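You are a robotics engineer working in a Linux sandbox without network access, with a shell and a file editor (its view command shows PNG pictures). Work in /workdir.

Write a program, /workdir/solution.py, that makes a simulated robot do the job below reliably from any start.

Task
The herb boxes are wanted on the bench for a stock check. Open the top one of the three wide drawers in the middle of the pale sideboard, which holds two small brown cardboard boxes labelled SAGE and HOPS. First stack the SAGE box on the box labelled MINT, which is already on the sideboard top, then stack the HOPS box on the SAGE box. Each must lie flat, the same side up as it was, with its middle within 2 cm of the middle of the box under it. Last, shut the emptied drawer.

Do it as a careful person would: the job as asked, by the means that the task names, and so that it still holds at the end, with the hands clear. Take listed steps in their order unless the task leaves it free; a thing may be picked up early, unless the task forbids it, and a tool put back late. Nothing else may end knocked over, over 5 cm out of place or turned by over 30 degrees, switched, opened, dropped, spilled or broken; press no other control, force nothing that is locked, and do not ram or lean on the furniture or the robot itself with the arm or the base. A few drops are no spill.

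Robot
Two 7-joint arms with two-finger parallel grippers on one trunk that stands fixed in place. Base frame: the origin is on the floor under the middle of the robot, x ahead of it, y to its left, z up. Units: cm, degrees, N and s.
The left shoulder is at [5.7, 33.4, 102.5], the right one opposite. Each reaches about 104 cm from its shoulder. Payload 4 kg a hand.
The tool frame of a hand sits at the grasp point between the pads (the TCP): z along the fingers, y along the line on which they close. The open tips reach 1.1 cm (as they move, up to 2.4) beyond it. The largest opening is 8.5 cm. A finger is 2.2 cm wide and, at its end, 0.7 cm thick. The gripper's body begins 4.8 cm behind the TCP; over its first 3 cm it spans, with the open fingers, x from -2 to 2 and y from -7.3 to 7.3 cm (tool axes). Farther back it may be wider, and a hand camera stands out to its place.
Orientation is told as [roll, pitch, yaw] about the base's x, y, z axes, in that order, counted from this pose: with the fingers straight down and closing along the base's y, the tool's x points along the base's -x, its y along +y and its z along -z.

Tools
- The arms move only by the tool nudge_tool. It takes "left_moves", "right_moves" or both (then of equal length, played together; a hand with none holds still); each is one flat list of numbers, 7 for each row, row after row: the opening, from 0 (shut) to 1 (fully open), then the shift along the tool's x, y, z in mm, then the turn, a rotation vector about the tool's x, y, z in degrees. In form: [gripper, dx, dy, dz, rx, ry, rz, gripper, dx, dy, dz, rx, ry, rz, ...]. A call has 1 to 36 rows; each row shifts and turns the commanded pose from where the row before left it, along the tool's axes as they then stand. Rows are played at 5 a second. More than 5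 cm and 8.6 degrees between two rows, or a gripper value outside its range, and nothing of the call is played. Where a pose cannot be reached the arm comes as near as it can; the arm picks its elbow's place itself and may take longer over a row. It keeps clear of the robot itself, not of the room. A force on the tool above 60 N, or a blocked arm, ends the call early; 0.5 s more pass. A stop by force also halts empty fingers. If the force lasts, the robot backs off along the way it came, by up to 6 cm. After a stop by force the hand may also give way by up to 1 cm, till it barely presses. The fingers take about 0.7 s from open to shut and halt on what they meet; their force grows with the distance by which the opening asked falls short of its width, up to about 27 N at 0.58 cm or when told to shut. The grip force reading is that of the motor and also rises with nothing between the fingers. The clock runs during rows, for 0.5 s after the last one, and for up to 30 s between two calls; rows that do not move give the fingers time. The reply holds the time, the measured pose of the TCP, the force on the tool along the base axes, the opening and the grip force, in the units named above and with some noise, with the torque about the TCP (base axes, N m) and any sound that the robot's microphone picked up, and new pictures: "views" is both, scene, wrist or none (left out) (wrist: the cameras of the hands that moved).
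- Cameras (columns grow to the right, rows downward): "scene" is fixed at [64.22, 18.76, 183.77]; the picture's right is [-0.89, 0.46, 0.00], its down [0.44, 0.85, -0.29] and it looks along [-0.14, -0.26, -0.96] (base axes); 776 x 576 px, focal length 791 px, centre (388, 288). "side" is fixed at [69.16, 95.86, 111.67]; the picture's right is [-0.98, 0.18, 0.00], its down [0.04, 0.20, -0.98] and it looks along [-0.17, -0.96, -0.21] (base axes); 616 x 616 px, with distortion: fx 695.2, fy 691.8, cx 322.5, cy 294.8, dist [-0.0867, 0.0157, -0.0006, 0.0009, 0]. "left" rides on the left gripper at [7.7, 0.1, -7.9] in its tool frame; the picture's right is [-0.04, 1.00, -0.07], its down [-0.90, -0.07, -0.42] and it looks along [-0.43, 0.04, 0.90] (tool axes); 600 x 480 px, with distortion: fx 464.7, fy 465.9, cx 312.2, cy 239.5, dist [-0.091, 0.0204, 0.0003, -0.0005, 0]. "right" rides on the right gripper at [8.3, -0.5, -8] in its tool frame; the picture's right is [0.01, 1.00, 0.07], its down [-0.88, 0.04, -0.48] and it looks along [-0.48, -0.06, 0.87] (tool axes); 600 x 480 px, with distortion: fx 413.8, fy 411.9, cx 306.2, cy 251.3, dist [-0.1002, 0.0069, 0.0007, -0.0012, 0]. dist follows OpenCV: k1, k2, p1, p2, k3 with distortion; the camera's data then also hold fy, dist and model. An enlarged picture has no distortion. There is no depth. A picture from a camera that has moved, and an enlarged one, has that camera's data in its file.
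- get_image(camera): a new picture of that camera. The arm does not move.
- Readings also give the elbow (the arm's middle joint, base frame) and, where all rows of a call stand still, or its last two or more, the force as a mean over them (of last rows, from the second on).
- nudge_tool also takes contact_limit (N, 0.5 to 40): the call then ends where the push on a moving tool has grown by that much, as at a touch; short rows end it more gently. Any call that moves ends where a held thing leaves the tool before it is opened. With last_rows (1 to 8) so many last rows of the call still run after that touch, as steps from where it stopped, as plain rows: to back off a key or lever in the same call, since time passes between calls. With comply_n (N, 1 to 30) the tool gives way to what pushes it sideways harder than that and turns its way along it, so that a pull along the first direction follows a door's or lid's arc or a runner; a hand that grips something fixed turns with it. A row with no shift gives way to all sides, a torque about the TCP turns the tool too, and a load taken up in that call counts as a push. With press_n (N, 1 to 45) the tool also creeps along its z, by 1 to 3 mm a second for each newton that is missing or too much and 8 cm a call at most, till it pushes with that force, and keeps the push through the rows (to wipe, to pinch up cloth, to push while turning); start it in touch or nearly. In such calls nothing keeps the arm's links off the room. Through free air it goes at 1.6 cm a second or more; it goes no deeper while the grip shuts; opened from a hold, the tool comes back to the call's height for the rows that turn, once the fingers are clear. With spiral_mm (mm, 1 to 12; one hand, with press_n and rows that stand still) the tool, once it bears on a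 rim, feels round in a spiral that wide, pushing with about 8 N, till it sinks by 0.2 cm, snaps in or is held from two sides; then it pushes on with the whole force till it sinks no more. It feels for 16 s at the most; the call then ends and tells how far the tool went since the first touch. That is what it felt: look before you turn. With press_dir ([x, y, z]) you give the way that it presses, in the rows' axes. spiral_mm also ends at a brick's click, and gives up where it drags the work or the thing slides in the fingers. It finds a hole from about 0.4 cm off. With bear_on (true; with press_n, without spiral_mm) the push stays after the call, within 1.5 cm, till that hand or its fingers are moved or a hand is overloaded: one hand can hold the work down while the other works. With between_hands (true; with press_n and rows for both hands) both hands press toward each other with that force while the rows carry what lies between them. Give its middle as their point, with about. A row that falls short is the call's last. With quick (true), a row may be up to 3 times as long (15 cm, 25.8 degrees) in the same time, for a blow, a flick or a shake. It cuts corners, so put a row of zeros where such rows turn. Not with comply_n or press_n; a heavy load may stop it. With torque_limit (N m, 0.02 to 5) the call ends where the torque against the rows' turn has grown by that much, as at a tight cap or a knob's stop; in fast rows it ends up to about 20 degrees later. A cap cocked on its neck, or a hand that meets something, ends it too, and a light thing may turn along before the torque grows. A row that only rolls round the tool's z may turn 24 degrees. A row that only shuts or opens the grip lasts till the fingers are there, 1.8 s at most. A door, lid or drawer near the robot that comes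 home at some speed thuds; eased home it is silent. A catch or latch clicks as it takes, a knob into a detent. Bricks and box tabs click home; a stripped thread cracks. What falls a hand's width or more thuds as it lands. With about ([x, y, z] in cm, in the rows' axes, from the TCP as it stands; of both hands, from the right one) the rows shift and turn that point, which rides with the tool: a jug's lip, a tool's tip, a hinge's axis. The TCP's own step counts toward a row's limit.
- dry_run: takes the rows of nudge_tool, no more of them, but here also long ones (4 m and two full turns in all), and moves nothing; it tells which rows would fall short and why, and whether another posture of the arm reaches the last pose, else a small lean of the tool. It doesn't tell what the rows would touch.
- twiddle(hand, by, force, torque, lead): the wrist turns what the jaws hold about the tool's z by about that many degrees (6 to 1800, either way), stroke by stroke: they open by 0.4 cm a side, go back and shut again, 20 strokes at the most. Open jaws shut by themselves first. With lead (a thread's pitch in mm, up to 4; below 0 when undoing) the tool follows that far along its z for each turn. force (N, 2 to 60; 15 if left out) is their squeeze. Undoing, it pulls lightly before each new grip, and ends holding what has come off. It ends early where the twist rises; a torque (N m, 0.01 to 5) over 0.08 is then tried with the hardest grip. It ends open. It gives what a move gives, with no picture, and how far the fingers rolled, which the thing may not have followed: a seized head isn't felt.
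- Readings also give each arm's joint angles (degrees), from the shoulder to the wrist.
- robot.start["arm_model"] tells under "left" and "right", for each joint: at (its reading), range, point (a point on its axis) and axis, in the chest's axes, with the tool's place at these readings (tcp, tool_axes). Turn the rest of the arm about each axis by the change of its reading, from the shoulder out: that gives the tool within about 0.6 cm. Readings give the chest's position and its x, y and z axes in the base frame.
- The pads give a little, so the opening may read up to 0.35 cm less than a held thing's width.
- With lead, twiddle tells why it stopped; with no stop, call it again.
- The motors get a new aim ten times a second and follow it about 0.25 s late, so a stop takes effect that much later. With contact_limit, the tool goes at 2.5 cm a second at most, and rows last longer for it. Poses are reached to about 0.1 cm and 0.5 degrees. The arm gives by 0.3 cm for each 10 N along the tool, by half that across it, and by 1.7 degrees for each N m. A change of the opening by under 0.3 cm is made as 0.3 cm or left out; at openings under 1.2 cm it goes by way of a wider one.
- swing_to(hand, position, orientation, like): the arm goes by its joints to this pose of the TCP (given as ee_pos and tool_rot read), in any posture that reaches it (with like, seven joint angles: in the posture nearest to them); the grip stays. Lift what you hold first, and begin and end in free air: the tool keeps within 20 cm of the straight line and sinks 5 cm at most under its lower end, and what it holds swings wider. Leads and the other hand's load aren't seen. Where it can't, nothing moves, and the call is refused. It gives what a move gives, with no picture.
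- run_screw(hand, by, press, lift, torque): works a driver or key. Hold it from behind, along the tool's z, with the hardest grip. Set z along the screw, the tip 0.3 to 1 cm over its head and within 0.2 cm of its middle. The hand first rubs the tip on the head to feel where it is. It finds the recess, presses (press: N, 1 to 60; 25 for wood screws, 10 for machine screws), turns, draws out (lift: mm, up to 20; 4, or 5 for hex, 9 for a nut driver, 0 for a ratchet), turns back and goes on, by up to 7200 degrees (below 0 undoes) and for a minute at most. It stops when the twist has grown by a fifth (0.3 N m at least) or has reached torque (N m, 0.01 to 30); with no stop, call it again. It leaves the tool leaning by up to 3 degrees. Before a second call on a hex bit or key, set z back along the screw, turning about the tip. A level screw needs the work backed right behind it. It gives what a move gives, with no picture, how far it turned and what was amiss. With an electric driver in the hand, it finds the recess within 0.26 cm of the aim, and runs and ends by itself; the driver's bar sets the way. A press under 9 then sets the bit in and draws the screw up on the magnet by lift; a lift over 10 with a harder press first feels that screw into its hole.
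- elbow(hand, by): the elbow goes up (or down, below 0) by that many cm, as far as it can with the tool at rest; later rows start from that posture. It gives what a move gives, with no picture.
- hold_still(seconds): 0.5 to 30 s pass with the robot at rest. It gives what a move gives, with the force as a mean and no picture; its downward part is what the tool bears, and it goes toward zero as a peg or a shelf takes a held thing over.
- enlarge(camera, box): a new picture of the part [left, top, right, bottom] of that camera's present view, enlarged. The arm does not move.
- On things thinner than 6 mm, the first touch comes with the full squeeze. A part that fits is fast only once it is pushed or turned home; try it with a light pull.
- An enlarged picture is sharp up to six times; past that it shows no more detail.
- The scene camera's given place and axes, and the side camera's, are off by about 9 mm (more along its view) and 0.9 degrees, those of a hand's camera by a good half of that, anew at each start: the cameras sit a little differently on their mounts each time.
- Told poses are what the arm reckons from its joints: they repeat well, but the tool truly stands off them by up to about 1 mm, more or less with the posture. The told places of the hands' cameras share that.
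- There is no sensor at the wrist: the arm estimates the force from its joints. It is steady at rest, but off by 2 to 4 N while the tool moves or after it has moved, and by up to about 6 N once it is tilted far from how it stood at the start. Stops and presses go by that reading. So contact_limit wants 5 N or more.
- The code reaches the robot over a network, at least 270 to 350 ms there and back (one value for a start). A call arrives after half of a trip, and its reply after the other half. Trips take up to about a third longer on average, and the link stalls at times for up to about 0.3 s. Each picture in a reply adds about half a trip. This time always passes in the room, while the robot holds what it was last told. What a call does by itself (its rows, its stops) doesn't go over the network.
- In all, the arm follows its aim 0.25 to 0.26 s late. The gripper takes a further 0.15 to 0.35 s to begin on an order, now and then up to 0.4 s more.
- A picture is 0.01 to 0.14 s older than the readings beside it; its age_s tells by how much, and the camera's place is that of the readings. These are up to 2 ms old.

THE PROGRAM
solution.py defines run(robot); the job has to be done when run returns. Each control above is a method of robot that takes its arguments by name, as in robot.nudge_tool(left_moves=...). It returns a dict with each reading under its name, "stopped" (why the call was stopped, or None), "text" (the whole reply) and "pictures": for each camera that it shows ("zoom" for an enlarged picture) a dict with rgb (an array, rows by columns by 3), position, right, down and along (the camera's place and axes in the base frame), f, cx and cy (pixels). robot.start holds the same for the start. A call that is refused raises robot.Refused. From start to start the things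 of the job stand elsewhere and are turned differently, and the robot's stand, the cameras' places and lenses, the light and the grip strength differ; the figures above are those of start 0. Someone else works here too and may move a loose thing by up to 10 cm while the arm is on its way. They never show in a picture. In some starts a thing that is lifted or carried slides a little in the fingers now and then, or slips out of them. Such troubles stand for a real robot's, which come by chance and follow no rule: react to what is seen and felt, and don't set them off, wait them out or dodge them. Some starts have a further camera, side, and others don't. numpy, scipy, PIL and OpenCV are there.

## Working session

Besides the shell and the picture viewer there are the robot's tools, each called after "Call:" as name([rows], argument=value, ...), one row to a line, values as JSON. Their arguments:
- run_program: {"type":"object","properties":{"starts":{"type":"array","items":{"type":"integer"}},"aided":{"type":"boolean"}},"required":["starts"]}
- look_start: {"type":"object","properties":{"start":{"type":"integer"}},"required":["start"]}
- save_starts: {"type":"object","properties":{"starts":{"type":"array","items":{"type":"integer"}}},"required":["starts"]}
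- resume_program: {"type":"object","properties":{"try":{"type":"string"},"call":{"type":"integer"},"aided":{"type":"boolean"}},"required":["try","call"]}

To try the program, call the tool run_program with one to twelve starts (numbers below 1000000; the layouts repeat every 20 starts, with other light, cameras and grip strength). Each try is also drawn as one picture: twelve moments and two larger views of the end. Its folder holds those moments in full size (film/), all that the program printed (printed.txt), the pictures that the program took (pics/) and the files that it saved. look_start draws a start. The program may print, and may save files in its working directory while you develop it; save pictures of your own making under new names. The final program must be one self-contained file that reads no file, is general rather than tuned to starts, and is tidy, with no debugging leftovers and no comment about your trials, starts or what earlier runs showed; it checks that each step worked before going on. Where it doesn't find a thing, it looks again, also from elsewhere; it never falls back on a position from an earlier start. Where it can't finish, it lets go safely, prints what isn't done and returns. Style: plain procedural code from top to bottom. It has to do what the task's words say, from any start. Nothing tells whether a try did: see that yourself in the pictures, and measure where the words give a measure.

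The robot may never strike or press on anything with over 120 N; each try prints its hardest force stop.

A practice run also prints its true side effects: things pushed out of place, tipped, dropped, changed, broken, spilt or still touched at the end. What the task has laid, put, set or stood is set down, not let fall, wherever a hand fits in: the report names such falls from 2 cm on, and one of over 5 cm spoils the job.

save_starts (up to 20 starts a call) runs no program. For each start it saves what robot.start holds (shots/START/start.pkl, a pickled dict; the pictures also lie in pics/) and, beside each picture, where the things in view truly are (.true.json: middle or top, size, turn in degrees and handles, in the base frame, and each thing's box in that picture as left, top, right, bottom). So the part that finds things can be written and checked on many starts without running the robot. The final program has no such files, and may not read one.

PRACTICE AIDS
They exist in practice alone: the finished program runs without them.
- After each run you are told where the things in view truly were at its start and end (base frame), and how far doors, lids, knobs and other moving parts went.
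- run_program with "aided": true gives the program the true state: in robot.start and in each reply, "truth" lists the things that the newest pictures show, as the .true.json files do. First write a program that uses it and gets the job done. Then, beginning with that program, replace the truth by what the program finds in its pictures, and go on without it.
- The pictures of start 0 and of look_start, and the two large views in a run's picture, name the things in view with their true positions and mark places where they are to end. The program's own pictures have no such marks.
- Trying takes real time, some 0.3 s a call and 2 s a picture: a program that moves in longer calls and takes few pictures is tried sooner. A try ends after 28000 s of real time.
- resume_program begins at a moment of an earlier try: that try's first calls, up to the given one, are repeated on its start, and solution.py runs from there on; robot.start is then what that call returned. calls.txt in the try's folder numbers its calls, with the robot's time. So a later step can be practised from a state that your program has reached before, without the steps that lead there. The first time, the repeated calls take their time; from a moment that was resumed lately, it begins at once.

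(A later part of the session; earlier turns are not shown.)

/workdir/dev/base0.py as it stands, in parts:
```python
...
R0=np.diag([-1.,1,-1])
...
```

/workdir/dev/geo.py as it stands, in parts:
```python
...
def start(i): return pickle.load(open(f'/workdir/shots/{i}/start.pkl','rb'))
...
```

View /workdir/pics/a.png

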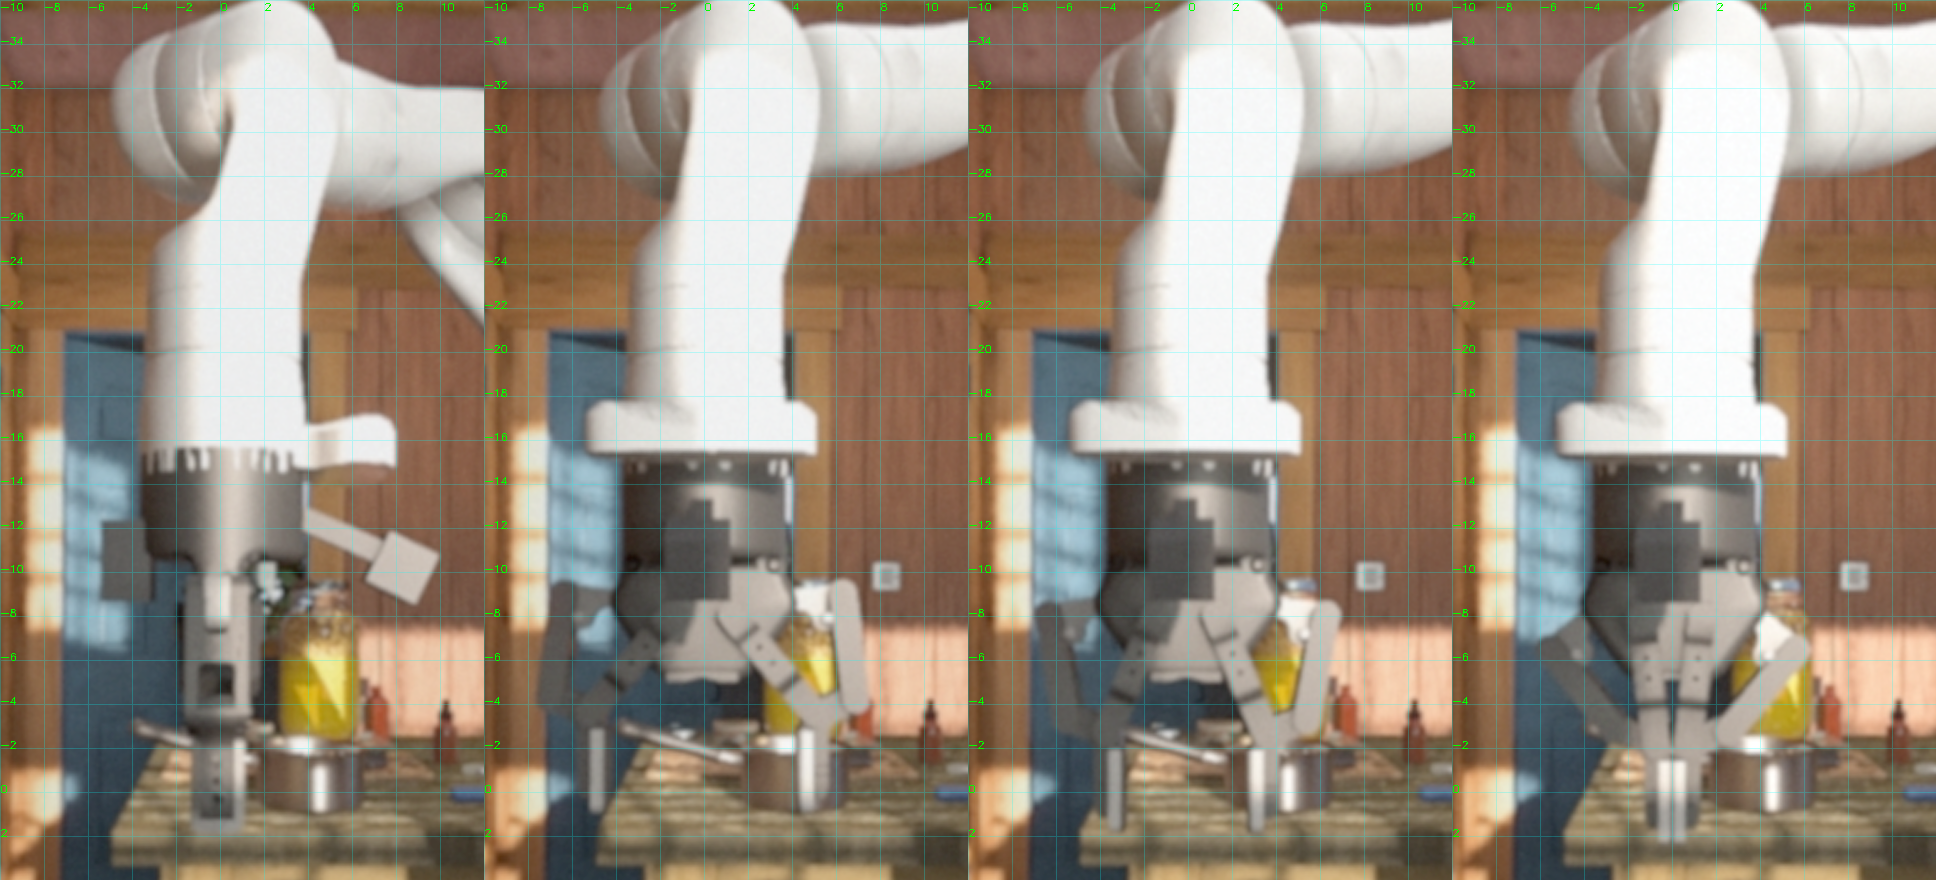

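View /workdir/pics/b.png

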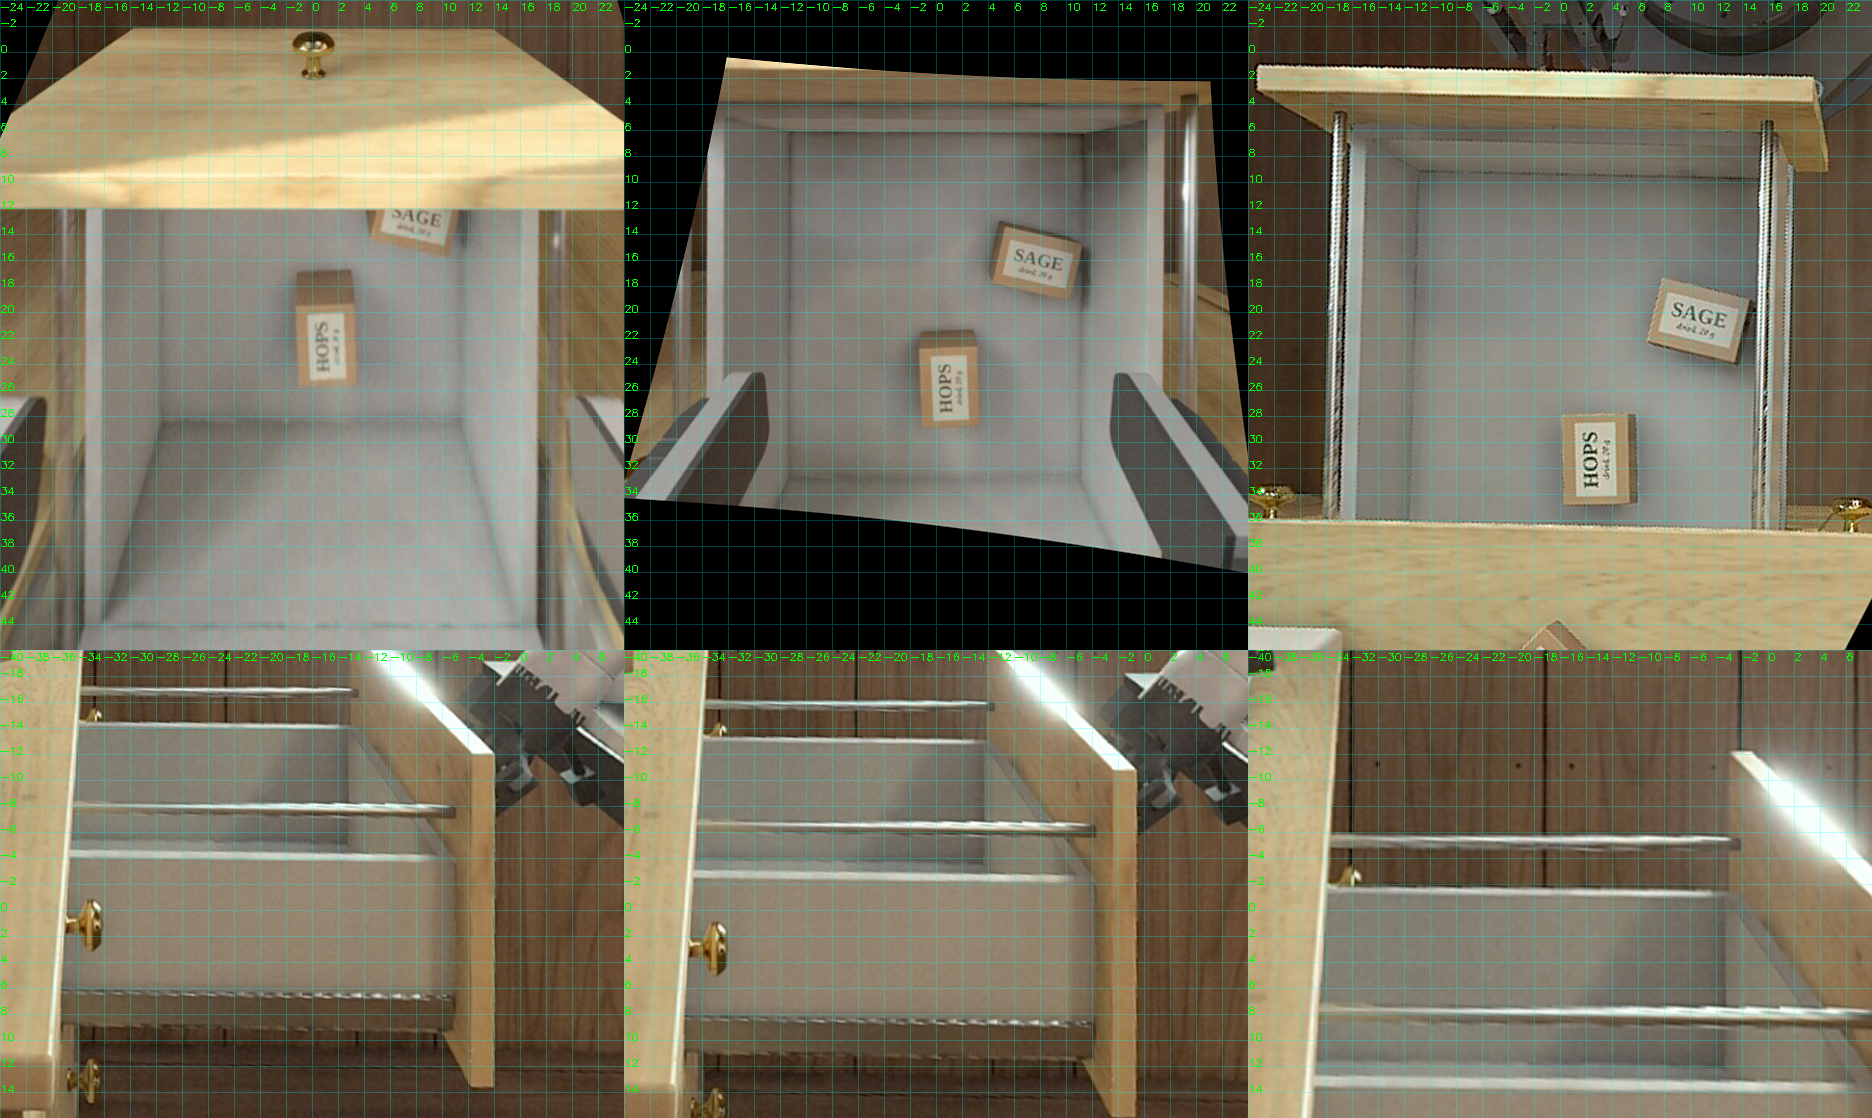

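```bash
cd /workdir; cat > dev/iktest.py <<'E'
import sys,re; sys.path.insert(0,'dev')
from geo import *
from scipy.spatial.transform import Rotation as Rot
np.set_printoptions(precision=1,suppress=True,linewidth=200)
s=start(0);R0=np.diag([-1.,1,-1])
def fk(h,q):
    m=s['arm_model'][h];R=np.eye(3);t=np.array(s['chest position']);A=[];P=[]
    for i in range(7):
        a=np.array(m['axis'][i]);p=np.array(m['point'][i]);A.append(R@a);P.append(R@p+t)
        Ri=Rot.from_rotvec(a*np.radians(q[i]-m['at'][i])).as_matrix()
        t=t+R@(p-Ri@p);R=R@Ri
    return R@m['tcp']+t,R@np.array(m['tool_axes']).T,np.array(A),np.array(P)
for h in('left','right'):
    p,R,A,P=fk(h,np.zeros(7));print(p,R,A,P,sep='\n')
rec=[]
for l in open('runs/003_start0/printed.txt'):
    m=re.search(r'left t \S+ p (\[.*?\]) rot (\[.*?\]).* q (\[.*?\])',l)
    if m: rec.append([np.array(eval(x)) for x in m.groups()])
q=np.array(s['left_joint angles'])
for p1,r1,q1 in rec:
    R1=Rot.from_euler('xyz',r1,degrees=True).as_matrix()@R0
    p0,Ra,_,_=fk('left',q);rv=Rot.from_matrix(R1@Ra.T).as_rotvec()
    for t in np.linspace(0,1,20):
        for it in range(3):
            p,R,A,P=fk('left',q)
            e=np.r_[(p0+(p1-p0)*t-p)/100,Rot.from_matrix(Rot.from_rotvec(rv*t).as_matrix()@Ra@R.T).as_rotvec()]
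            J=np.c_[np.cross(A,p-P)/100,A].T
            q=q+np.degrees(J.T@np.linalg.solve(J@J.T+1e-4*np.eye(6),e))
    print(q,q1,(q-q1));q=q1
# plate edge
for i,c,pts in[(0,'scene',[[530,150],[590,250]])]: pass
print([ (i,start(i)['arm_model']['left']['range']==s['arm_model']['left']['range']) for i in range(5)])
for i in range(40):
    t=start(i)
    for h in('left','right'):
        p=t['pictures'][h];R=Rot.from_euler('xyz',t[h+'_tool_rot'],degrees=True).as_matrix()@R0
        if i<12:print(h,R.T@(p['position']-t[h+'_ee_pos']),np.degrees(np.arctan2(-(R.T@p['along'])[0],(R.T@p['along'])[2])).round(),p['f'],p['rgb'].shape,t[h+'_joint angles'])
E
python3 dev/iktest.py
```

```text
[  6.   32.8 206.9]
[[-1. -0. -0.]
 [ 0. -1. -0.]
 [-0. -0.  1.]]
[[ 0.  0. -1.]
 [ 0.  1.  0.]
 [-0. -0.  1.]
 [-0.  1. -0.]
 [-0. -0.  1.]
 [ 0.  1.  0.]
 [-0. -0.  1.]]
[[  6.   33.   89.6]
 [  6.   33.5 102.5]
 [  6.   34.2 123.5]
 [  6.   33.5 144.6]
 [  6.   32.9 165.4]
 [  6.   32.9 176. ]
 [  6.   32.8 192.7]]
[  6.  -32.9 206.9]
[[-1. -0.  0.]
 [ 0. -1.  0.]
 [ 0.  0.  1.]]
[[ 0.  0.  1.]
 [ 0.  1.  0.]
 [ 0. -0. -1.]
 [ 0.  1. -0.]
 [-0. -0. -1.]
 [ 0.  1. -0.]
 [-0. -0. -1.]]
[[  6.  -33.   89.6]
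 [  6.  -33.6 102.5]
 [  6.  -34.2 123.5]
 [  6.  -33.6 144.6]
 [  6.  -32.9 165.4]
 [  6.  -32.9 176. ]
 [  6.  -32.9 192.7]]
[-16.9  34.7 -68.8  90.7  32.9  77.5 124.3] [-16.8  34.5 -68.4  90.7  32.7  77.4 124.5] [-0.1  0.2 -0.4 -0.   0.2  0.1 -0.2]
[ -5.7  25.1 -44.5  90.9  18.2  71.6  47.9] [ -5.   24.8 -43.5  90.9  17.8  71.4  48.4] [-0.7  0.3 -1.   0.   0.4  0.2 -0.5]
[ -5.2  24.8 -43.6  91.1  17.7  71.3  48.6] [ -5.1  24.8 -43.6  91.   17.8  71.4  48.6] [-0.1 -0.   0.   0.1 -0.1 -0.1  0. ]
[ -5.3  24.7 -43.6  91.3  17.7  71.1  48.6] [ -5.2  24.7 -43.6  91.3  17.8  71.2  48.6] [-0.1 -0.  -0.   0.  -0.1 -0.1  0. ]
[ 32.6  52.4 -29.1  93.4  90.   49.2  62.7] [ 32.6  52.4 -29.   93.4  90.   49.1  62.6] [-0.   0.  -0.1  0.   0.   0.1  0.1]
[ 30.7  62.1 -25.6  84.9  96.   44.2  62.3] [ 30.4  62.3 -26.2  84.8  96.4  44.7  62.4] [ 0.3 -0.2  0.6  0.1 -0.4 -0.5 -0.1]
[ 29.7  68.8 -24.5  77.9  98.2  42.2  64.7] [ 30.   68.6 -24.1  77.9  98.   41.9  64.6] [-0.3  0.2 -0.4 -0.   0.2  0.3  0.1]
[ 29.7  68.5 -24.6  77.4  96.5  42.1  65.8] [ 29.7  68.5 -24.6  77.4  96.5  41.9  65.9] [ 0.   0.   0.  -0.   0.   0.2 -0.1]
[ 32.4  66.2 -23.9  86.2 102.5  44.4  53.9] [ 32.2  66.3 -24.4  86.2 102.7  44.8  54. ] [ 0.2 -0.1  0.5 -0.  -0.2 -0.4 -0.1]
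[ 35.9  64.1 -25.2  95.2 105.6  49.4  43.7] [ 36.2  64.  -24.7  95.2 105.4  49.1  43.5] [-0.3  0.1 -0.5  0.   0.2  0.3  0.2]
[ 39.6  62.7 -26.1 102.  106.4  52.9  36.2] [ 39.4  62.9 -26.5 101.9 106.5  53.3  36.4] [ 0.2 -0.2  0.4  0.1 -0.1 -0.4 -0.2]
[ 43.7  62.3 -28.2 107.7 106.   57.6  29.3] [ 43.9  62.1 -27.8 107.7 105.8  57.2  29.3] [-0.2  0.2 -0.4  0.   0.2  0.4 -0. ]
[ 48.9  62.2 -29.6 111.9 104.1  61.4  22.9] [ 48.7  62.3 -30.  111.9 104.2  61.8  23. ] [ 0.2 -0.1  0.4  0.  -0.1 -0.4 -0.1]
[ 54.5  62.8 -32.2 115.  100.9  65.9  17. ] [ 54.7  62.7 -31.8 115.  100.9  65.5  16.9] [-0.2  0.1 -0.4 -0.   0.   0.4  0.1]
[ 55.1  62.5 -32.5 115.4 100.3  65.3  16.6] [ 55.2  62.4 -32.4 115.4 100.2  65.2  16.7] [-0.1  0.1 -0.1  0.   0.1  0.1 -0.1]
[ 57.5  56.5 -36.  117.8  93.1  67.5  18.2] [ 57.6  56.3 -35.7 117.8  93.   67.2  18.2] [-0.1  0.2 -0.3 -0.   0.1  0.3  0. ]
[ 21.7  34.9 -64.9  91.   43.   75.4  86.8] [ 19.6  38.3 -71.3  90.9  47.3  78.6  83.3] [ 2.1 -3.4  6.4  0.1 -4.3 -3.2  3.5]
[ 17.2  62.4 -67.3  51.9  45.9  95.6 116.1] [ 17.4  62.3 -66.7  51.7  45.5  95.5 116.3] [-0.2  0.1 -0.6  0.2  0.4  0.1 -0.2]
[(0, True), (1, True), (2, True), (3, True), (4, True)]
left [ 7.7  0.2 -7.8] 25.0 464.7 (480, 600, 3) [-34.1, 23.1, -80.2, 80.6, 22.8, 94.7, 136.8]
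right [ 8.2 -0.5 -7.9] 29.0 413.8 (480, 600, 3) [31.0, 6.3, -4.1, 80.1, 0.4, 93.6, 144.9]
left [ 7.7  0.5 -7.6] 21.0 447.4 (480, 600, 3) [17.4, 22.5, -21.8, 77.5, 8.3, 81.5, 141.1]
right [ 7.5  0.6 -7.6] 28.0 462.8 (480, 600, 3) [-48.9, 22.7, -91.5, 85.3, 22.9, 94.9, 139.4]
left [ 8.2  0.  -8. ] 21.0 402.6 (480, 600, 3) [-12.0, 11.9, -41.2, 77.4, 7.9, 93.5, 151.8]
right [ 7.4  0.4 -7.5] 25.0 415.7 (480, 600, 3) [-6.4, 15.7, -40.7, 79.3, 10.2, 88.7, 146.6]
left [ 7.8  0.1 -8.1] 24.0 408.8 (480, 600, 3) [36.5, 10.6, -2.2, 74.4, 0.4, 95.0, 141.4]
right [ 7.7  0.6 -7.4] 28.0 409.3 (480, 600, 3) [-7.5, 15.9, -43.2, 73.7, 10.8, 94.6, 146.4]
left [ 7.8  0.4 -8.1] 25.0 458.8 (480, 600, 3) [-8.4, 14.1, -18.6, 87.6, 4.5, 79.1, 169.5]
right [ 7.8  0.3 -7.8] 22.0 419.1 (480, 600, 3) [0.0, 16.5, -33.4, 84.5, 9.1, 81.9, 146.4]
left [ 8.4  0.3 -8. ] 27.0 410.0 (480, 600, 3) [-6.7, 2.7, -20.4, 86.7, 0.9, 90.7, 166.3]
right [ 7.7  0.4 -7.7] 26.0 414.2 (480, 600, 3) [33.3, 9.9, -5.3, 73.4, 0.9, 96.9, 141.7]
left [ 7.5  0.2 -7.7] 21.0 410.0 (480, 600, 3) [-14.4, 13.3, -46.1, 74.8, 9.4, 95.8, 150.2]
right [ 8.   0.5 -7.8] 22.0 466.0 (480, 600, 3) [5.5, 17.1, -29.5, 77.0, 8.4, 88.0, 145.8]
left [ 8.1  0.1 -8. ] 25.0 445.8 (480, 600, 3) [-56.5, 22.4, -97.3, 85.4, 22.4, 97.0, 141.4]
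right [ 8.  -0.2 -7.5] 30.0 381.8 (480, 600, 3) [28.6, 7.8, -8.6, 79.4, 1.1, 93.0, 143.0]
left [ 7.6  0.6 -7.9] 20.0 439.3 (480, 600, 3) [34.5, 16.4, -10.2, 85.4, 2.9, 78.5, 135.1]
right [ 7.9 -0.3 -7.7] 25.0 459.5 (480, 600, 3) [114.7, -31.7, 79.8, 89.4, 31.3, 95.8, 146.9]
left [ 8.1  0.2 -7.8] 22.0 398.1 (480, 600, 3) [-31.1, 19.3, -70.2, 85.1, 18.1, 88.2, 141.5]
right [ 7.9  0.4 -7.6] 25.0 403.6 (480, 600, 3) [-22.3, 22.6, -67.0, 82.3, 20.7, 88.6, 136.4]
left [ 7.6  0.  -8. ] 29.0 490.6 (480, 600, 3) [-3.8, 13.8, -34.6, 81.2, 7.8, 87.3, 149.6]
right [ 8.1  0.1 -7.5] 28.0 444.6 (480, 600, 3) [2.8, 20.3, -35.3, 83.8, 11.8, 79.6, 141.5]
left [ 8.2 -0.  -8.1] 24.0 439.0 (480, 600, 3) [-34.4, 29.4, -72.1, 80.2, 27.9, 89.8, 144.7]
right [ 8.3  0.  -8. ] 28.0 394.4 (480, 600, 3) [36.0, 11.4, -4.0, 77.8, 0.8, 90.9, 140.3]
```

```bash
cd /workdir; mkdir -p src; cat > src/10_head.py <<'E'
"""Opens the sideboard's top drawer, stacks SAGE and then HOPS on MINT, and shuts the drawer.

Units are cm, degrees and N. A pose is a 4 x 4 matrix in the base frame unless said otherwise.
The sideboard's frame has its origin in the shut top drawer's knob, x into the sideboard, z up.
A box's frame has its origin in the box's middle, x along the lettering, z out of the label.
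"""
import itertools

import cv2
import numpy as np
from scipy import ndimage
from scipy.optimize import least_squares, minimize
from scipy.spatial.transform import Rotation

# The sideboard's shape, in its own frame.
TRAVEL = 34.8
TOP_Z = 15.0
TOP_EDGE_X = 1.0
FLOOR_Z = -9.4
FRONT_X = (2.3, 4.1)
FRONT_TOP_Z = 12.3
INSIDE_X = (5.4, 41.7)
INSIDE_Y = 15.4
KNOB_WIDTH = 3.4
OTHER_KNOBS = np.array([[0, 22.6, 0.8], [0, -22.6, 0.8], [0, 0, -25.3], [0, 0, -50.6]])

BOX = np.array([7.5, 5.5, 4.0])

# The robot's shape. Blocks are (x from, x to, y from, y to, z from, z to).
WIDEST = 8.5
UPPER_ARM, FOREARM, HAND_LENGTH = 42.1, 31.4, 31.0
PLATE_X = 18.5
TRUNK = np.array([[-12, PLATE_X, -48, 48, 66, 74], [-9, 2, -5, 5, 74, 160]])
HAND_BODY = [(-5.6, -3, -2, 2, -12.5, -8.5), (6.3, 10.3, -1.9, 1.9, -12, -8),
             (3.5, 8, -4.7, 4.7, -17.3, -14.6), (-2, 2, -3, 3, -8, -4.8)]
SIDE = {"left": 1, "right": -1}
OTHER = {"left": "right", "right": "left"}
FINGERS_DOWN = np.diag([-1.0, 1.0, -1.0, 1.0])

state = {}


class Stuck(Exception):
    """A step cannot be finished."""


# ---------------------------------------------------------------- poses

def shift(x=0.0, y=0.0, z=0.0):
    pose = np.eye(4)
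    pose[:3, 3] = x, y, z
    return pose


def turn(x=0.0, y=0.0, z=0.0):
    """The pose turned by this rotation vector."""
    pose = np.eye(4)
    pose[:3, :3] = cv2.Rodrigues(np.radians([x, y, z]))[0]
    return pose


def inverse(pose):
    return np.linalg.inv(pose)


def apply(pose, points):
    return np.asarray(points, float) @ pose[:3, :3].T + pose[:3, 3]


def heading(pose):
    return np.degrees(np.arctan2(pose[1, 0], pose[0, 0]))


def distance(a, b):
    return np.linalg.norm(a[:3, 3] - b[:3, 3])


def turn_between(a, b):
    return Rotation.from_matrix(a[:3, :3].T @ b[:3, :3]).as_rotvec(degrees=True)


def standing_at(pose, point):
    moved = pose.copy()
    moved[:3, 3] = point
    return moved


def tool_pose(point, yaw=0.0, tilt=0.0, spin=0.0):
    """Fingers raised by tilt from straight down toward the heading yaw, and spun about themselves."""
    return shift(*point) @ turn(z=yaw) @ turn(y=-tilt) @ turn(z=spin) @ FINGERS_DOWN


def steps_along(poses, step, angle=8.0):
    """Evenly spaced poses on straight lines through the given ones, without the first."""
    out = []
    for a, b in zip(poses, poses[1:]):
        vector = turn_between(a, b)
        count = max(1, int(np.ceil(max(distance(a, b) / step, np.linalg.norm(vector) / angle))))
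        for part in np.arange(1, count + 1) / count:
            out.append(standing_at(a @ turn(*vector * part), a[:3, 3] + (b[:3, 3] - a[:3, 3]) * part))
    return out


def on_board(point):
    """A base-frame point in the sideboard's frame."""
    return apply(inverse(state["board"]), point)


E
cat > src/20_arm.py <<'E'
# ---------------------------------------------------------------- the arm's model

def arm_pose(hand, joints):
    """The tool's pose, and each joint's axis and place, at these joint angles."""
    start = state["robot"].start
    model = start["arm_model"][hand]
    frame = shift(*start["chest position"])
    frame[:3, :3] = np.array(start["chest axes"]).T
    axes, places = [], []
    for angle, rest, axis, point in zip(joints, model["at"], np.array(model["axis"]), np.array(model["point"])):
        axes.append(frame[:3, :3] @ axis)
        places.append(apply(frame, point))
        about = turn(*axis * (angle - rest))
        about[:3, 3] = point - about[:3, :3] @ point
        frame = frame @ about
    end = shift(*model["tcp"])
    end[:3, :3] = np.array(model["tool_axes"]).T
    return frame @ end, np.array(axes), np.array(places)


def stretch(hand, pose):
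    """How far the wrist is from the shoulder."""
    return np.linalg.norm(pose[..., :3, 3] - HAND_LENGTH * pose[..., :3, 2] - state["shoulder"][hand], axis=-1)


def follow(hand, joints, poses):
    """The joint angles after tracking the poses, or None if the arm can't or would graze the room."""
    limits = np.array(state["robot"].start["arm_model"][hand]["range"])
    joints = np.array(joints, float)
    for goal in poses:
        for _ in range(8):
            pose, axes, places = arm_pose(hand, joints)
            twist = cv2.Rodrigues(goal[:3, :3] @ pose[:3, :3].T)[0].ravel()
            error = np.r_[(goal[:3, 3] - pose[:3, 3]) / 100, twist]
            if np.linalg.norm(error) < 0.002:
                break
            jacobian = np.c_[np.cross(axes, pose[:3, 3] - places) / 100, axes].T
            joints += np.degrees(jacobian.T @ np.linalg.solve(jacobian @ jacobian.T + 3e-4 * np.eye(6), error))
        else:
            return None
        if np.any(joints < limits[:, 0] + 4) or np.any(joints > limits[:, 1] - 4):
            return None
        if "board" in state and gaps(on_board(np.linspace(places[3], places[5], 6)), room_blocks()).min() < 7:
            return None
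    return joints


def posture(hand, pose):
    """Joint angles that reach the pose with the elbow up, or None."""
    reach = apply(pose, [0, 0, -HAND_LENGTH]) - state["shoulder"][hand]
    length = np.linalg.norm(reach)
    if not 27 < length < UPPER_ARM + FOREARM - 0.7:
        return None
    swing = np.degrees(np.arctan2(reach[1], reach[0]))
    lean = np.degrees(np.arccos(reach[2] / length)
                      - np.arccos((UPPER_ARM**2 + length**2 - FOREARM**2) / (2 * UPPER_ARM * length)))
    bend = np.degrees(np.arccos((length**2 - UPPER_ARM**2 - FOREARM**2) / (2 * UPPER_ARM * FOREARM)))
    straight, axes, _ = arm_pose(hand, np.zeros(7))
    wrist = turn(y=-lean - bend) @ turn(z=-swing) @ pose @ inverse(straight)
    wrist_angles = np.degrees([np.arctan2(wrist[1, 2], wrist[0, 2]), np.arccos(np.clip(wrist[2, 2], -1, 1)),
                               np.arctan2(wrist[2, 1], -wrist[2, 0])])
    return follow(hand, np.r_[swing, lean, 0, bend, wrist_angles] * np.sign(axes.sum(axis=1)), [pose])


# ---------------------------------------------------------------- keeping clear

def room_blocks():
    """The sideboard, its drawer as far as it is open, and what stands on and over it."""
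    fixed = [(TOP_EDGE_X, 50, -70, 70, FRONT_TOP_Z, TOP_Z), (FRONT_X[0], 50, -70, 70, -72, -13),
             (FRONT_X[0], 50, 18.5, 70, -72, TOP_Z), (FRONT_X[0], 50, -70, -18.5, -72, TOP_Z),
             (-1, 3, 20.8, 24.4, -1, 2.6), (-1, 3, -24.4, -20.8, -1, 2.6),  # door knobs
             (10, 36, -58, -11, TOP_Z, 22.5), (7.5, 36, -58, -13.5, TOP_Z, 24),  # hot plate
             (22, 40, 14, 42, TOP_Z, 23),  # pan
             (27, 50, -6, 66, 33, 72),  # wall cabinet
             (44, 60, -90, 90, -72, 150), (-150, 60, -90, -72, -72, 150)]  # walls
    drawer = np.array([(*FRONT_X, -20, 20, -13, FRONT_TOP_Z), (-1, 3, -1.7, 1.7, -1.7, 1.7),
                       (4, INSIDE_X[0], -17, 17, -12, 2.6), (INSIDE_X[1], 43, -17, 17, -12, 7),
                       (4, 43, INSIDE_Y, 17.5, -12, 6.8), (4, 43, -17.5, -INSIDE_Y, -12, 6.8)])
    drawer[:, :2] -= state["open"]
    return np.r_[fixed, drawer]


def gaps(points, blocks):
    """Each point's distance to the nearest block, below zero inside one."""
    blocks = np.asarray(blocks, float)
    outside = np.maximum(blocks[:, 0::2] - points[..., None, :], points[..., None, :] - blocks[:, 1::2])
    return (np.linalg.norm(np.maximum(outside, 0), axis=-1) + np.minimum(outside.max(axis=-1), 0)).min(axis=-1)


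def block_points(block, spacing=2.5):
    sides = [np.linspace(a, b, 2 + int(abs(b - a) / spacing)) for a, b in np.reshape(block, (3, 2))]
    return np.array(list(itertools.product(*sides)))


def box_block():
    return np.c_[-BOX / 2, BOX / 2].ravel()


def hand_points(width):
    """Points on the outline of the hand and wrist at this opening, in the tool's frame."""
    tip = np.interp(width, [0, 5.5, WIDEST], [2.4, 1.95, 1.1])
    knuckle = np.interp(width, [0, 5.5, WIDEST], [6.1, 6.8, 6.8])
    finger = np.r_[block_points((-1.1, 1.1, width / 2, width / 2 + 0.7, tip - 1.8, tip)),
                   [(x * half, y, z) for x in (-1, 1) for half, y, z in
                    [(1.1, width / 2 + 1.4, tip - 3.7), (2, width / 2 + 0.8, tip - 4.2),
                     (1.5, width / 2 + 3, tip - 4.6), (1.5, (width / 2 + 3 + knuckle) / 2, tip - 7.2),
                     (1.5, knuckle, tip - 9.8)]]]
    ring = np.radians(np.arange(0, 360, 30))
    wrist = [(radius * np.cos(a), radius * np.sin(a), z) for a in ring for z, radius in
             [(-9, 3.9), (-12, 3.9), (-15, 3.9), (-17.5, 3.8), (-20, 3.7), (-22.5, 3.7), (-25, 4), (-28, 5.2),
              (-31, 5.5), (-35, 5)]]
    return np.vstack([finger, finger * [1, -1, 1], wrist, *map(block_points, HAND_BODY)])


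def clearance(poses, points, boxes=()):
    """For each tool pose, how far the points that ride with it stay from the room, the trunk and the boxes."""
    poses = np.asarray(poses)
    placed = points @ poses[:, :3, :3].transpose(0, 2, 1) + poses[:, None, :3, 3]
    nearest = np.minimum(gaps(on_board(placed), room_blocks()), gaps(placed, TRUNK))
    for box in boxes:
        nearest = np.minimum(nearest, gaps(apply(inverse(box), placed), [box_block()]))
    return nearest.min(axis=1)


# ---------------------------------------------------------------- moving

def reading(hand, name):
    return np.array(state["reply"][f"{hand}_{name}"], float)


def tool(hand):
    pose = shift(*reading(hand, "ee_pos"))
    pose[:3, :3] = Rotation.from_euler("xyz", reading(hand, "tool_rot"), degrees=True).as_matrix()
    return pose @ FINGERS_DOWN


def rows_for(poses, width):
    return [[float(v) for v in (width / WIDEST, *(inverse(a) @ b)[:3, 3] * 10, *turn_between(a, b))]
            for a, b in zip(poses, poses[1:])]


def play(hand, rows, **options):
    """Plays the rows; False if a call was stopped."""
    for first in range(0, len(rows), 36):
        moves = {f"{hand}_moves": sum(rows[first:first + 36], [])}
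        state["reply"] = state["robot"].nudge_tool(**moves, **options)
        if state["reply"]["stopped"]:
            return False
    return True


def glide(hand, *goals, step=3.0, **options):
    """Moves the tool on straight lines through the goals; tells whether it arrived."""
    here = tool(hand)
    rows = rows_for([here] + steps_along([here, *goals], step), state["width"][hand])
    return play(hand, rows, **options) and distance(tool(hand), goals[-1]) < 1.5


def grip(hand, width):
    """Sets the opening and gives the one reached."""
    state["width"][hand] = width = float(np.clip(width, 0, WIDEST))
    play(hand, [[width / WIDEST, 0, 0, 0, 0, 0, 0]] * 2)
    return float(reading(hand, "grip_width"))


def swing(hand, goal):
    """Takes the empty hand through free air to the goal, elbow up; tells whether it arrived."""
    joints = posture(hand, goal)
    if joints is None:
        return False
    angles = Rotation.from_matrix((goal @ FINGERS_DOWN)[:3, :3]).as_euler("xyz", degrees=True)
    try:
        state["reply"] = state["robot"].swing_to(hand=hand, position=goal[:3, 3].tolist(),
                                                 orientation=angles.tolist(), like=joints.tolist())
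    except state["robot"].Refused:
        return False
    return distance(tool(hand), goal) < 1.5


E
cat > dev/wrap.py <<'E'


# ---- development wrapper
import pickle, time
np.set_printoptions(precision=2,suppress=True,linewidth=200)
class Spy:
    def __init__(s,r): s.r=r; s.start=r.start; s.Refused=r.Refused; s.log=[]; s.n=0; s.truth=r.start.get('truth'); s.keep('start',{},r.start)
    def keep(s,name,kw,r):
        if r.get('truth') is not None and r.get('pictures'): s.truth=r['truth']
        import inspect
        who='>'.join(f.function for f in inspect.stack(0)[2:][::-1] if f.function in globals() and f.function not in('run','play'))
        e={k:v for k,v in r.items() if k not in('pictures',)}
        e['pictures']={c:{k:(cv2.imencode('.png',np.ascontiguousarray(v))[1] if k=='rgb' else v) for k,v in p.items()} for c,p in (r.get('pictures') or {}).items()}
        s.log.append(dict(n=s.n,name=name,kw=kw,reply=e,who=who,tag=state.get('tag'),board=state.get('board'),open=state.get('open')))
        h=kw.get('hand') or ('left' if 'left_moves' in kw else 'right' if 'right_moves' in kw else None)
        if h and h+'_ee_pos' in r:
            ex={k:v for k,v in r.items() if not k.startswith(('left_','right_','chest')) and 'allow a turn' not in k and k not in('text','pictures','truth','clock','stopped','arm_model')}
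            s.out(s.n,who,name,h,{k:v for k,v in kw.items() if k in('contact_limit','comply_n','press_n')} or '','t',r['clock'],r[h+'_ee_pos'],r[h+'_tool_rot'],'F',r[h+'_force'],'w',r[h+'_grip_width'],r[h+'_grasp_force'],'q',np.round(r[h+'_joint angles']).astype(int),('like',np.round(kw['like']).astype(int)) if 'like' in kw else '',('STOP',r['stopped']) if r['stopped'] else '',ex or '')
        elif r.get('pictures'):
            s.out(s.n,who,name,kw,[(o['centre'],o.get('yaw'),o.get('tilt')) if 'herb' in o['name'] else o['now'] for o in r.get('truth') or [] if 'herb' in o['name'] or 'top side' in o['name']])
    def out(s,*a):
        with open('log.txt','a') as f: print(*a,file=f)
    def __getattr__(s,name):
        def call(**kw):
            s.n+=1
            try: r=getattr(s.r,name)(**kw)
            except s.Refused as e:
                s.out(s.n,name,'REFUSED',e); raise
            s.keep(name,kw,r); return r
        return call
def dbg(*a): state['robot'].out('   #',*a)
_run=run
def run(robot):
    spy=Spy(robot); t=time.process_time()
    try: _run(spy)
    finally:
        pickle.dump(spy.log,open('log.pkl','wb')); spy.out('cpu',time.process_time()-t)
E
cat > dev/exp2.py <<'E'
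def run(robot):
    state.update(robot=robot, reply=robot.start, width={h: WIDEST for h in SIDE})
    state["shoulder"] = {h: arm_pose(h, np.zeros(7))[2][1] * [1, 0, 1] + arm_pose(h, np.zeros(7))[2][0] * [0, 1, 0] for h in SIDE}
    d=[o for o in robot.truth if o['name']=='top sideboard drawer'][0]
    v=np.array(d['centre'])-d['handles'][0]; yaw=np.degrees(np.arctan2(v[1],v[0]))
    B=state['board']=shift(*d['handles'][0])@turn(z=yaw)@shift(d['now']); state['open']=d['now']
    hand='left' if B[1,3]>0 else 'right'; o=OTHER[hand]; s=SIDE[o]
    print(swing(o,B@tool_pose([-12,34*s,45],-50*s,70,180)))
    robot.get_image(camera=o)
    print(swing(hand,B@tool_pose([-8,3,42],0,12))); robot.get_image(camera=hand)
    g=B@tool_pose([-state['open']-0.3,0,0.3],0,40)
    print(swing(hand,g@shift(z=-18))); robot.get_image(camera=hand)
    glide(hand,g@shift(z=-6)); robot.get_image(camera=hand)
    glide(hand,g,step=0.5,contact_limit=10)
    grip(hand,0)
    far=min(34,B[0,3]-34)
    glide(hand,B@turn(z=1.5)@tool_pose([-far-0.3,0,0.3],-1.5,40),step=1.2,comply_n=6)
    dbg(state['reply']['text'])
    grip(hand,6)
    state['open']=-on_board(tool(hand)[:3,3])[0]-0.3
    dbg(on_board(tool(hand)[:3,3]))
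    glide(hand,tool(hand)@shift(z=-6)); robot.get_image(camera=hand)
    glide(hand,B@tool_pose([-state['open']-2,0,22],0,15))
    want=min(34.5,B[0,3]-21.5)
    if want>state['open']+1:
        grip(hand,0)
        x=-state['open']+FRONT_X[1]+3
        print(swing(hand,B@tool_pose([x,0,20],0,0)))
        glide(hand,B@tool_pose([x,0,FRONT_TOP_Z],0,0),step=0.5,contact_limit=10)
        glide(hand,B@tool_pose([-want+FRONT_X[1]+1.1,0,FRONT_TOP_Z],0,0),step=0.8)
        glide(hand,tool(hand)@shift(x=-2),tool(hand)@shift(x=-2,z=-10))
        state['open']=want
    grip(hand,8.5)
    print(swing(hand,B@tool_pose([-state['open']+15,0,24],0,-8))); p=robot.get_image(camera=hand)['pictures'][hand]
    T=[o for o in robot.truth if 'herb' in o['name'] and o['centre'][2]<75]
    def zoom(p,cam,c):
        R=np.array([p['right'],p['down'],p['along']]);x=R@(np.array(c)-p['position']);u=x[:2]/x[2]*p['f']+[p['cx'],p['cy']];r=7*p['f']/x[2]
        try: robot.enlarge(camera=cam,box=[int(max(0,u[0]-r)),int(max(0,u[1]-r)),int(min(599,u[0]+r)),int(min(479,u[1]+r))])
        except robot.Refused: pass
    for t in T: zoom(p,hand,t['centre'])
    p=robot.get_image(camera=o)['pictures'][o]
    for t in [o for o in robot.truth if 'herb' in o['name'] and o['centre'][2]>75]: zoom(p,o,t['centre'])
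    grip(hand,0)
    x=-state['open']+FRONT_X[0]-4.5
    print(swing(hand,B@tool_pose([x,0,22],0,25)))
    glide(hand,B@tool_pose([x,0,10],0,25))
    glide(hand,B@tool_pose([-3,0,9],0,40),step=1.2)
    glide(hand,B@tool_pose([2,0,9],0,40),step=0.3,contact_limit=12)
    glide(hand,B@tool_pose([-12,0,16],0,40)); robot.get_image(camera=hand)
E
cat src/10_head.py src/20_arm.py dev/exp2.py dev/wrap.py > solution.py
```

```text
(no output)
```

Call:
run_program(starts=[1,5,18], aided=true)

```text
start 1: the program ran to its end; ended at 81 s after 34 calls; force stops 0; side effects: none; picture: runs/004_start1/film.png
truly, at the start (base frame, cm): top sideboard drawer middle [66.8, -5.6, 66.9], slid to 5.44 (shut 0.0, open 34.8); dried herb box middle [62.8, 0.5, 62.7], turned -129.0 degrees; dried herb box middle [64.2, -2.0, 87.2], turned -120.0 degrees; dried herb box middle [74.0, -15.5, 62.7], turned 56.0 degrees; left hot plate heat dial middle [63.4, -28.3, 89.5], turned to 210.0 degrees (shut 210.0, open 0.0); right hot plate heat dial middle [64.2, -51.3, 89.5], turned to 210.0 degrees (shut 210.0, open 0.0)
truly, at the end (base frame, cm): top sideboard drawer middle [72.2, -5.4, 66.9], slid to -0.0 (shut 0.0, open 34.8); dried herb box middle [68.2, 0.7, 62.7], turned -129.0 degrees; dried herb box middle [64.2, -2.0, 87.2], turned -120.0 degrees; dried herb box middle [79.4, -15.3, 62.7], turned 56.0 degrees; left hot plate heat dial middle [63.4, -28.3, 89.5], turned to 210.0 degrees (shut 210.0, open 0.0)
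truly, parts that move: top sideboard drawer slides from 0 (shut) to 348 (open) mm: 54.4 at the start, -0 to 328.1 on the way, -0 at the end; left hot plate heat dial turns from 210 (shut) to 0 (open) degrees: 210 at the start, 210 to 210 on the way, 210 at the end; right hot plate heat dial turns from 210 (shut) to 0 (open) degrees: 210 at the start, 210 to 210 on the way, 210 at the end; corks drawer slides from 0 (shut) to 125 (open) mm: 0 at the start, 0 to 0 on the way, 0 at the end; vials drawer slides from 0 (shut) to 125 (open) mm: 0 at the start, 0 to 0 on the way, 0 at the end; middle sideboard drawer slides from 0 (shut) to 348 (open) mm: 0 at the start, 0 to 0 on the way, 0 at the end
True
True
True
True
True
True

start 5: the program ran to its end; ended at 77 s after 34 calls; force stops 0; side effects: none; picture: runs/004_start5/film.png
truly, at the start (base frame, cm): top sideboard drawer middle [80.9, 11.1, 68.5], slid to 3.61 (shut 0.0, open 34.8); dried herb box middle [80.2, 5.6, 88.8], turned -165.0 degrees; dried herb box middle [91.9, 0.2, 64.3], turned -2.0 degrees
truly, at the end (base frame, cm): top sideboard drawer middle [84.5, 11.5, 68.5], slid to -0.0 (shut 0.0, open 34.8); dried herb box middle [80.2, 5.6, 88.8], turned -165.0 degrees; left hot plate heat dial middle [77.1, -11.8, 91.1], turned to 210.0 degrees (shut 210.0, open 0.0); right hot plate heat dial middle [79.4, -34.7, 91.1], turned to 210.0 degrees (shut 210.0, open 0.0); hot plate middle [92.3, -21.9, 91.0], turned -84.0 degrees
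truly, parts that move: top sideboard drawer slides from 0 (shut) to 348 (open) mm: 36.1 at the start, -0 to 337.8 on the way, -0 at the end; right hot plate heat dial turns from 210 (shut) to 0 (open) degrees: 210 at the start, 210 to 210 on the way, 210 at the end; left hot plate heat dial turns from 210 (shut) to 0 (open) degrees: 210 at the start, 210 to 210 on the way, 210 at the end; corks drawer slides from 0 (shut) to 125 (open) mm: 0 at the start, 0 to 0 on the way, 0 at the end; vials drawer slides from 0 (shut) to 125 (open) mm: 0 at the start, 0 to 0 on the way, 0 at the end; middle sideboard drawer slides from 0 (shut) to 348 (open) mm: 0 at the start, 0 to 0 on the way, 0 at the end
True
True
True
True
True
True

start 18: the program ran to its end; ended at 74 s after 33 calls; force stops 0; side effects: none; picture: runs/004_start18/film.png
truly, at the start (base frame, cm): top sideboard drawer middle [89.9, -0.1, 67.3], slid to 0.0 (shut 0.0, open 34.8); dried herb box middle [95.1, -4.5, 87.6], turned 168.0 degrees; left hot plate heat dial middle [80.4, -22.6, 89.9], turned to 210.0 degrees (shut 210.0, open 0.0)
truly, at the end (base frame, cm): top sideboard drawer middle [89.9, -0.1, 67.3], slid to -0.0 (shut 0.0, open 34.8); dried herb box middle [103.0, 4.5, 63.1], turned 73.0 degrees; dried herb box middle [95.1, -4.5, 87.6], turned 168.0 degrees; dried herb box middle [99.9, -5.8, 63.1], turned -59.0 degrees; left hot plate heat dial middle [80.4, -22.6, 89.9], turned to 210.0 degrees (shut 210.0, open 0.0)
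truly, parts that move: top sideboard drawer slides from 0 (shut) to 348 (open) mm: 0 at the start, 0 to 333.6 on the way, -0 at the end; left hot plate heat dial turns from 210 (shut) to 0 (open) degrees: 210 at the start, 210 to 210 on the way, 210 at the end; middle sideboard drawer slides from 0 (shut) to 348 (open) mm: 0 at the start, 0 to 0 on the way, 0 at the end
True
False
True
True
True
True
```

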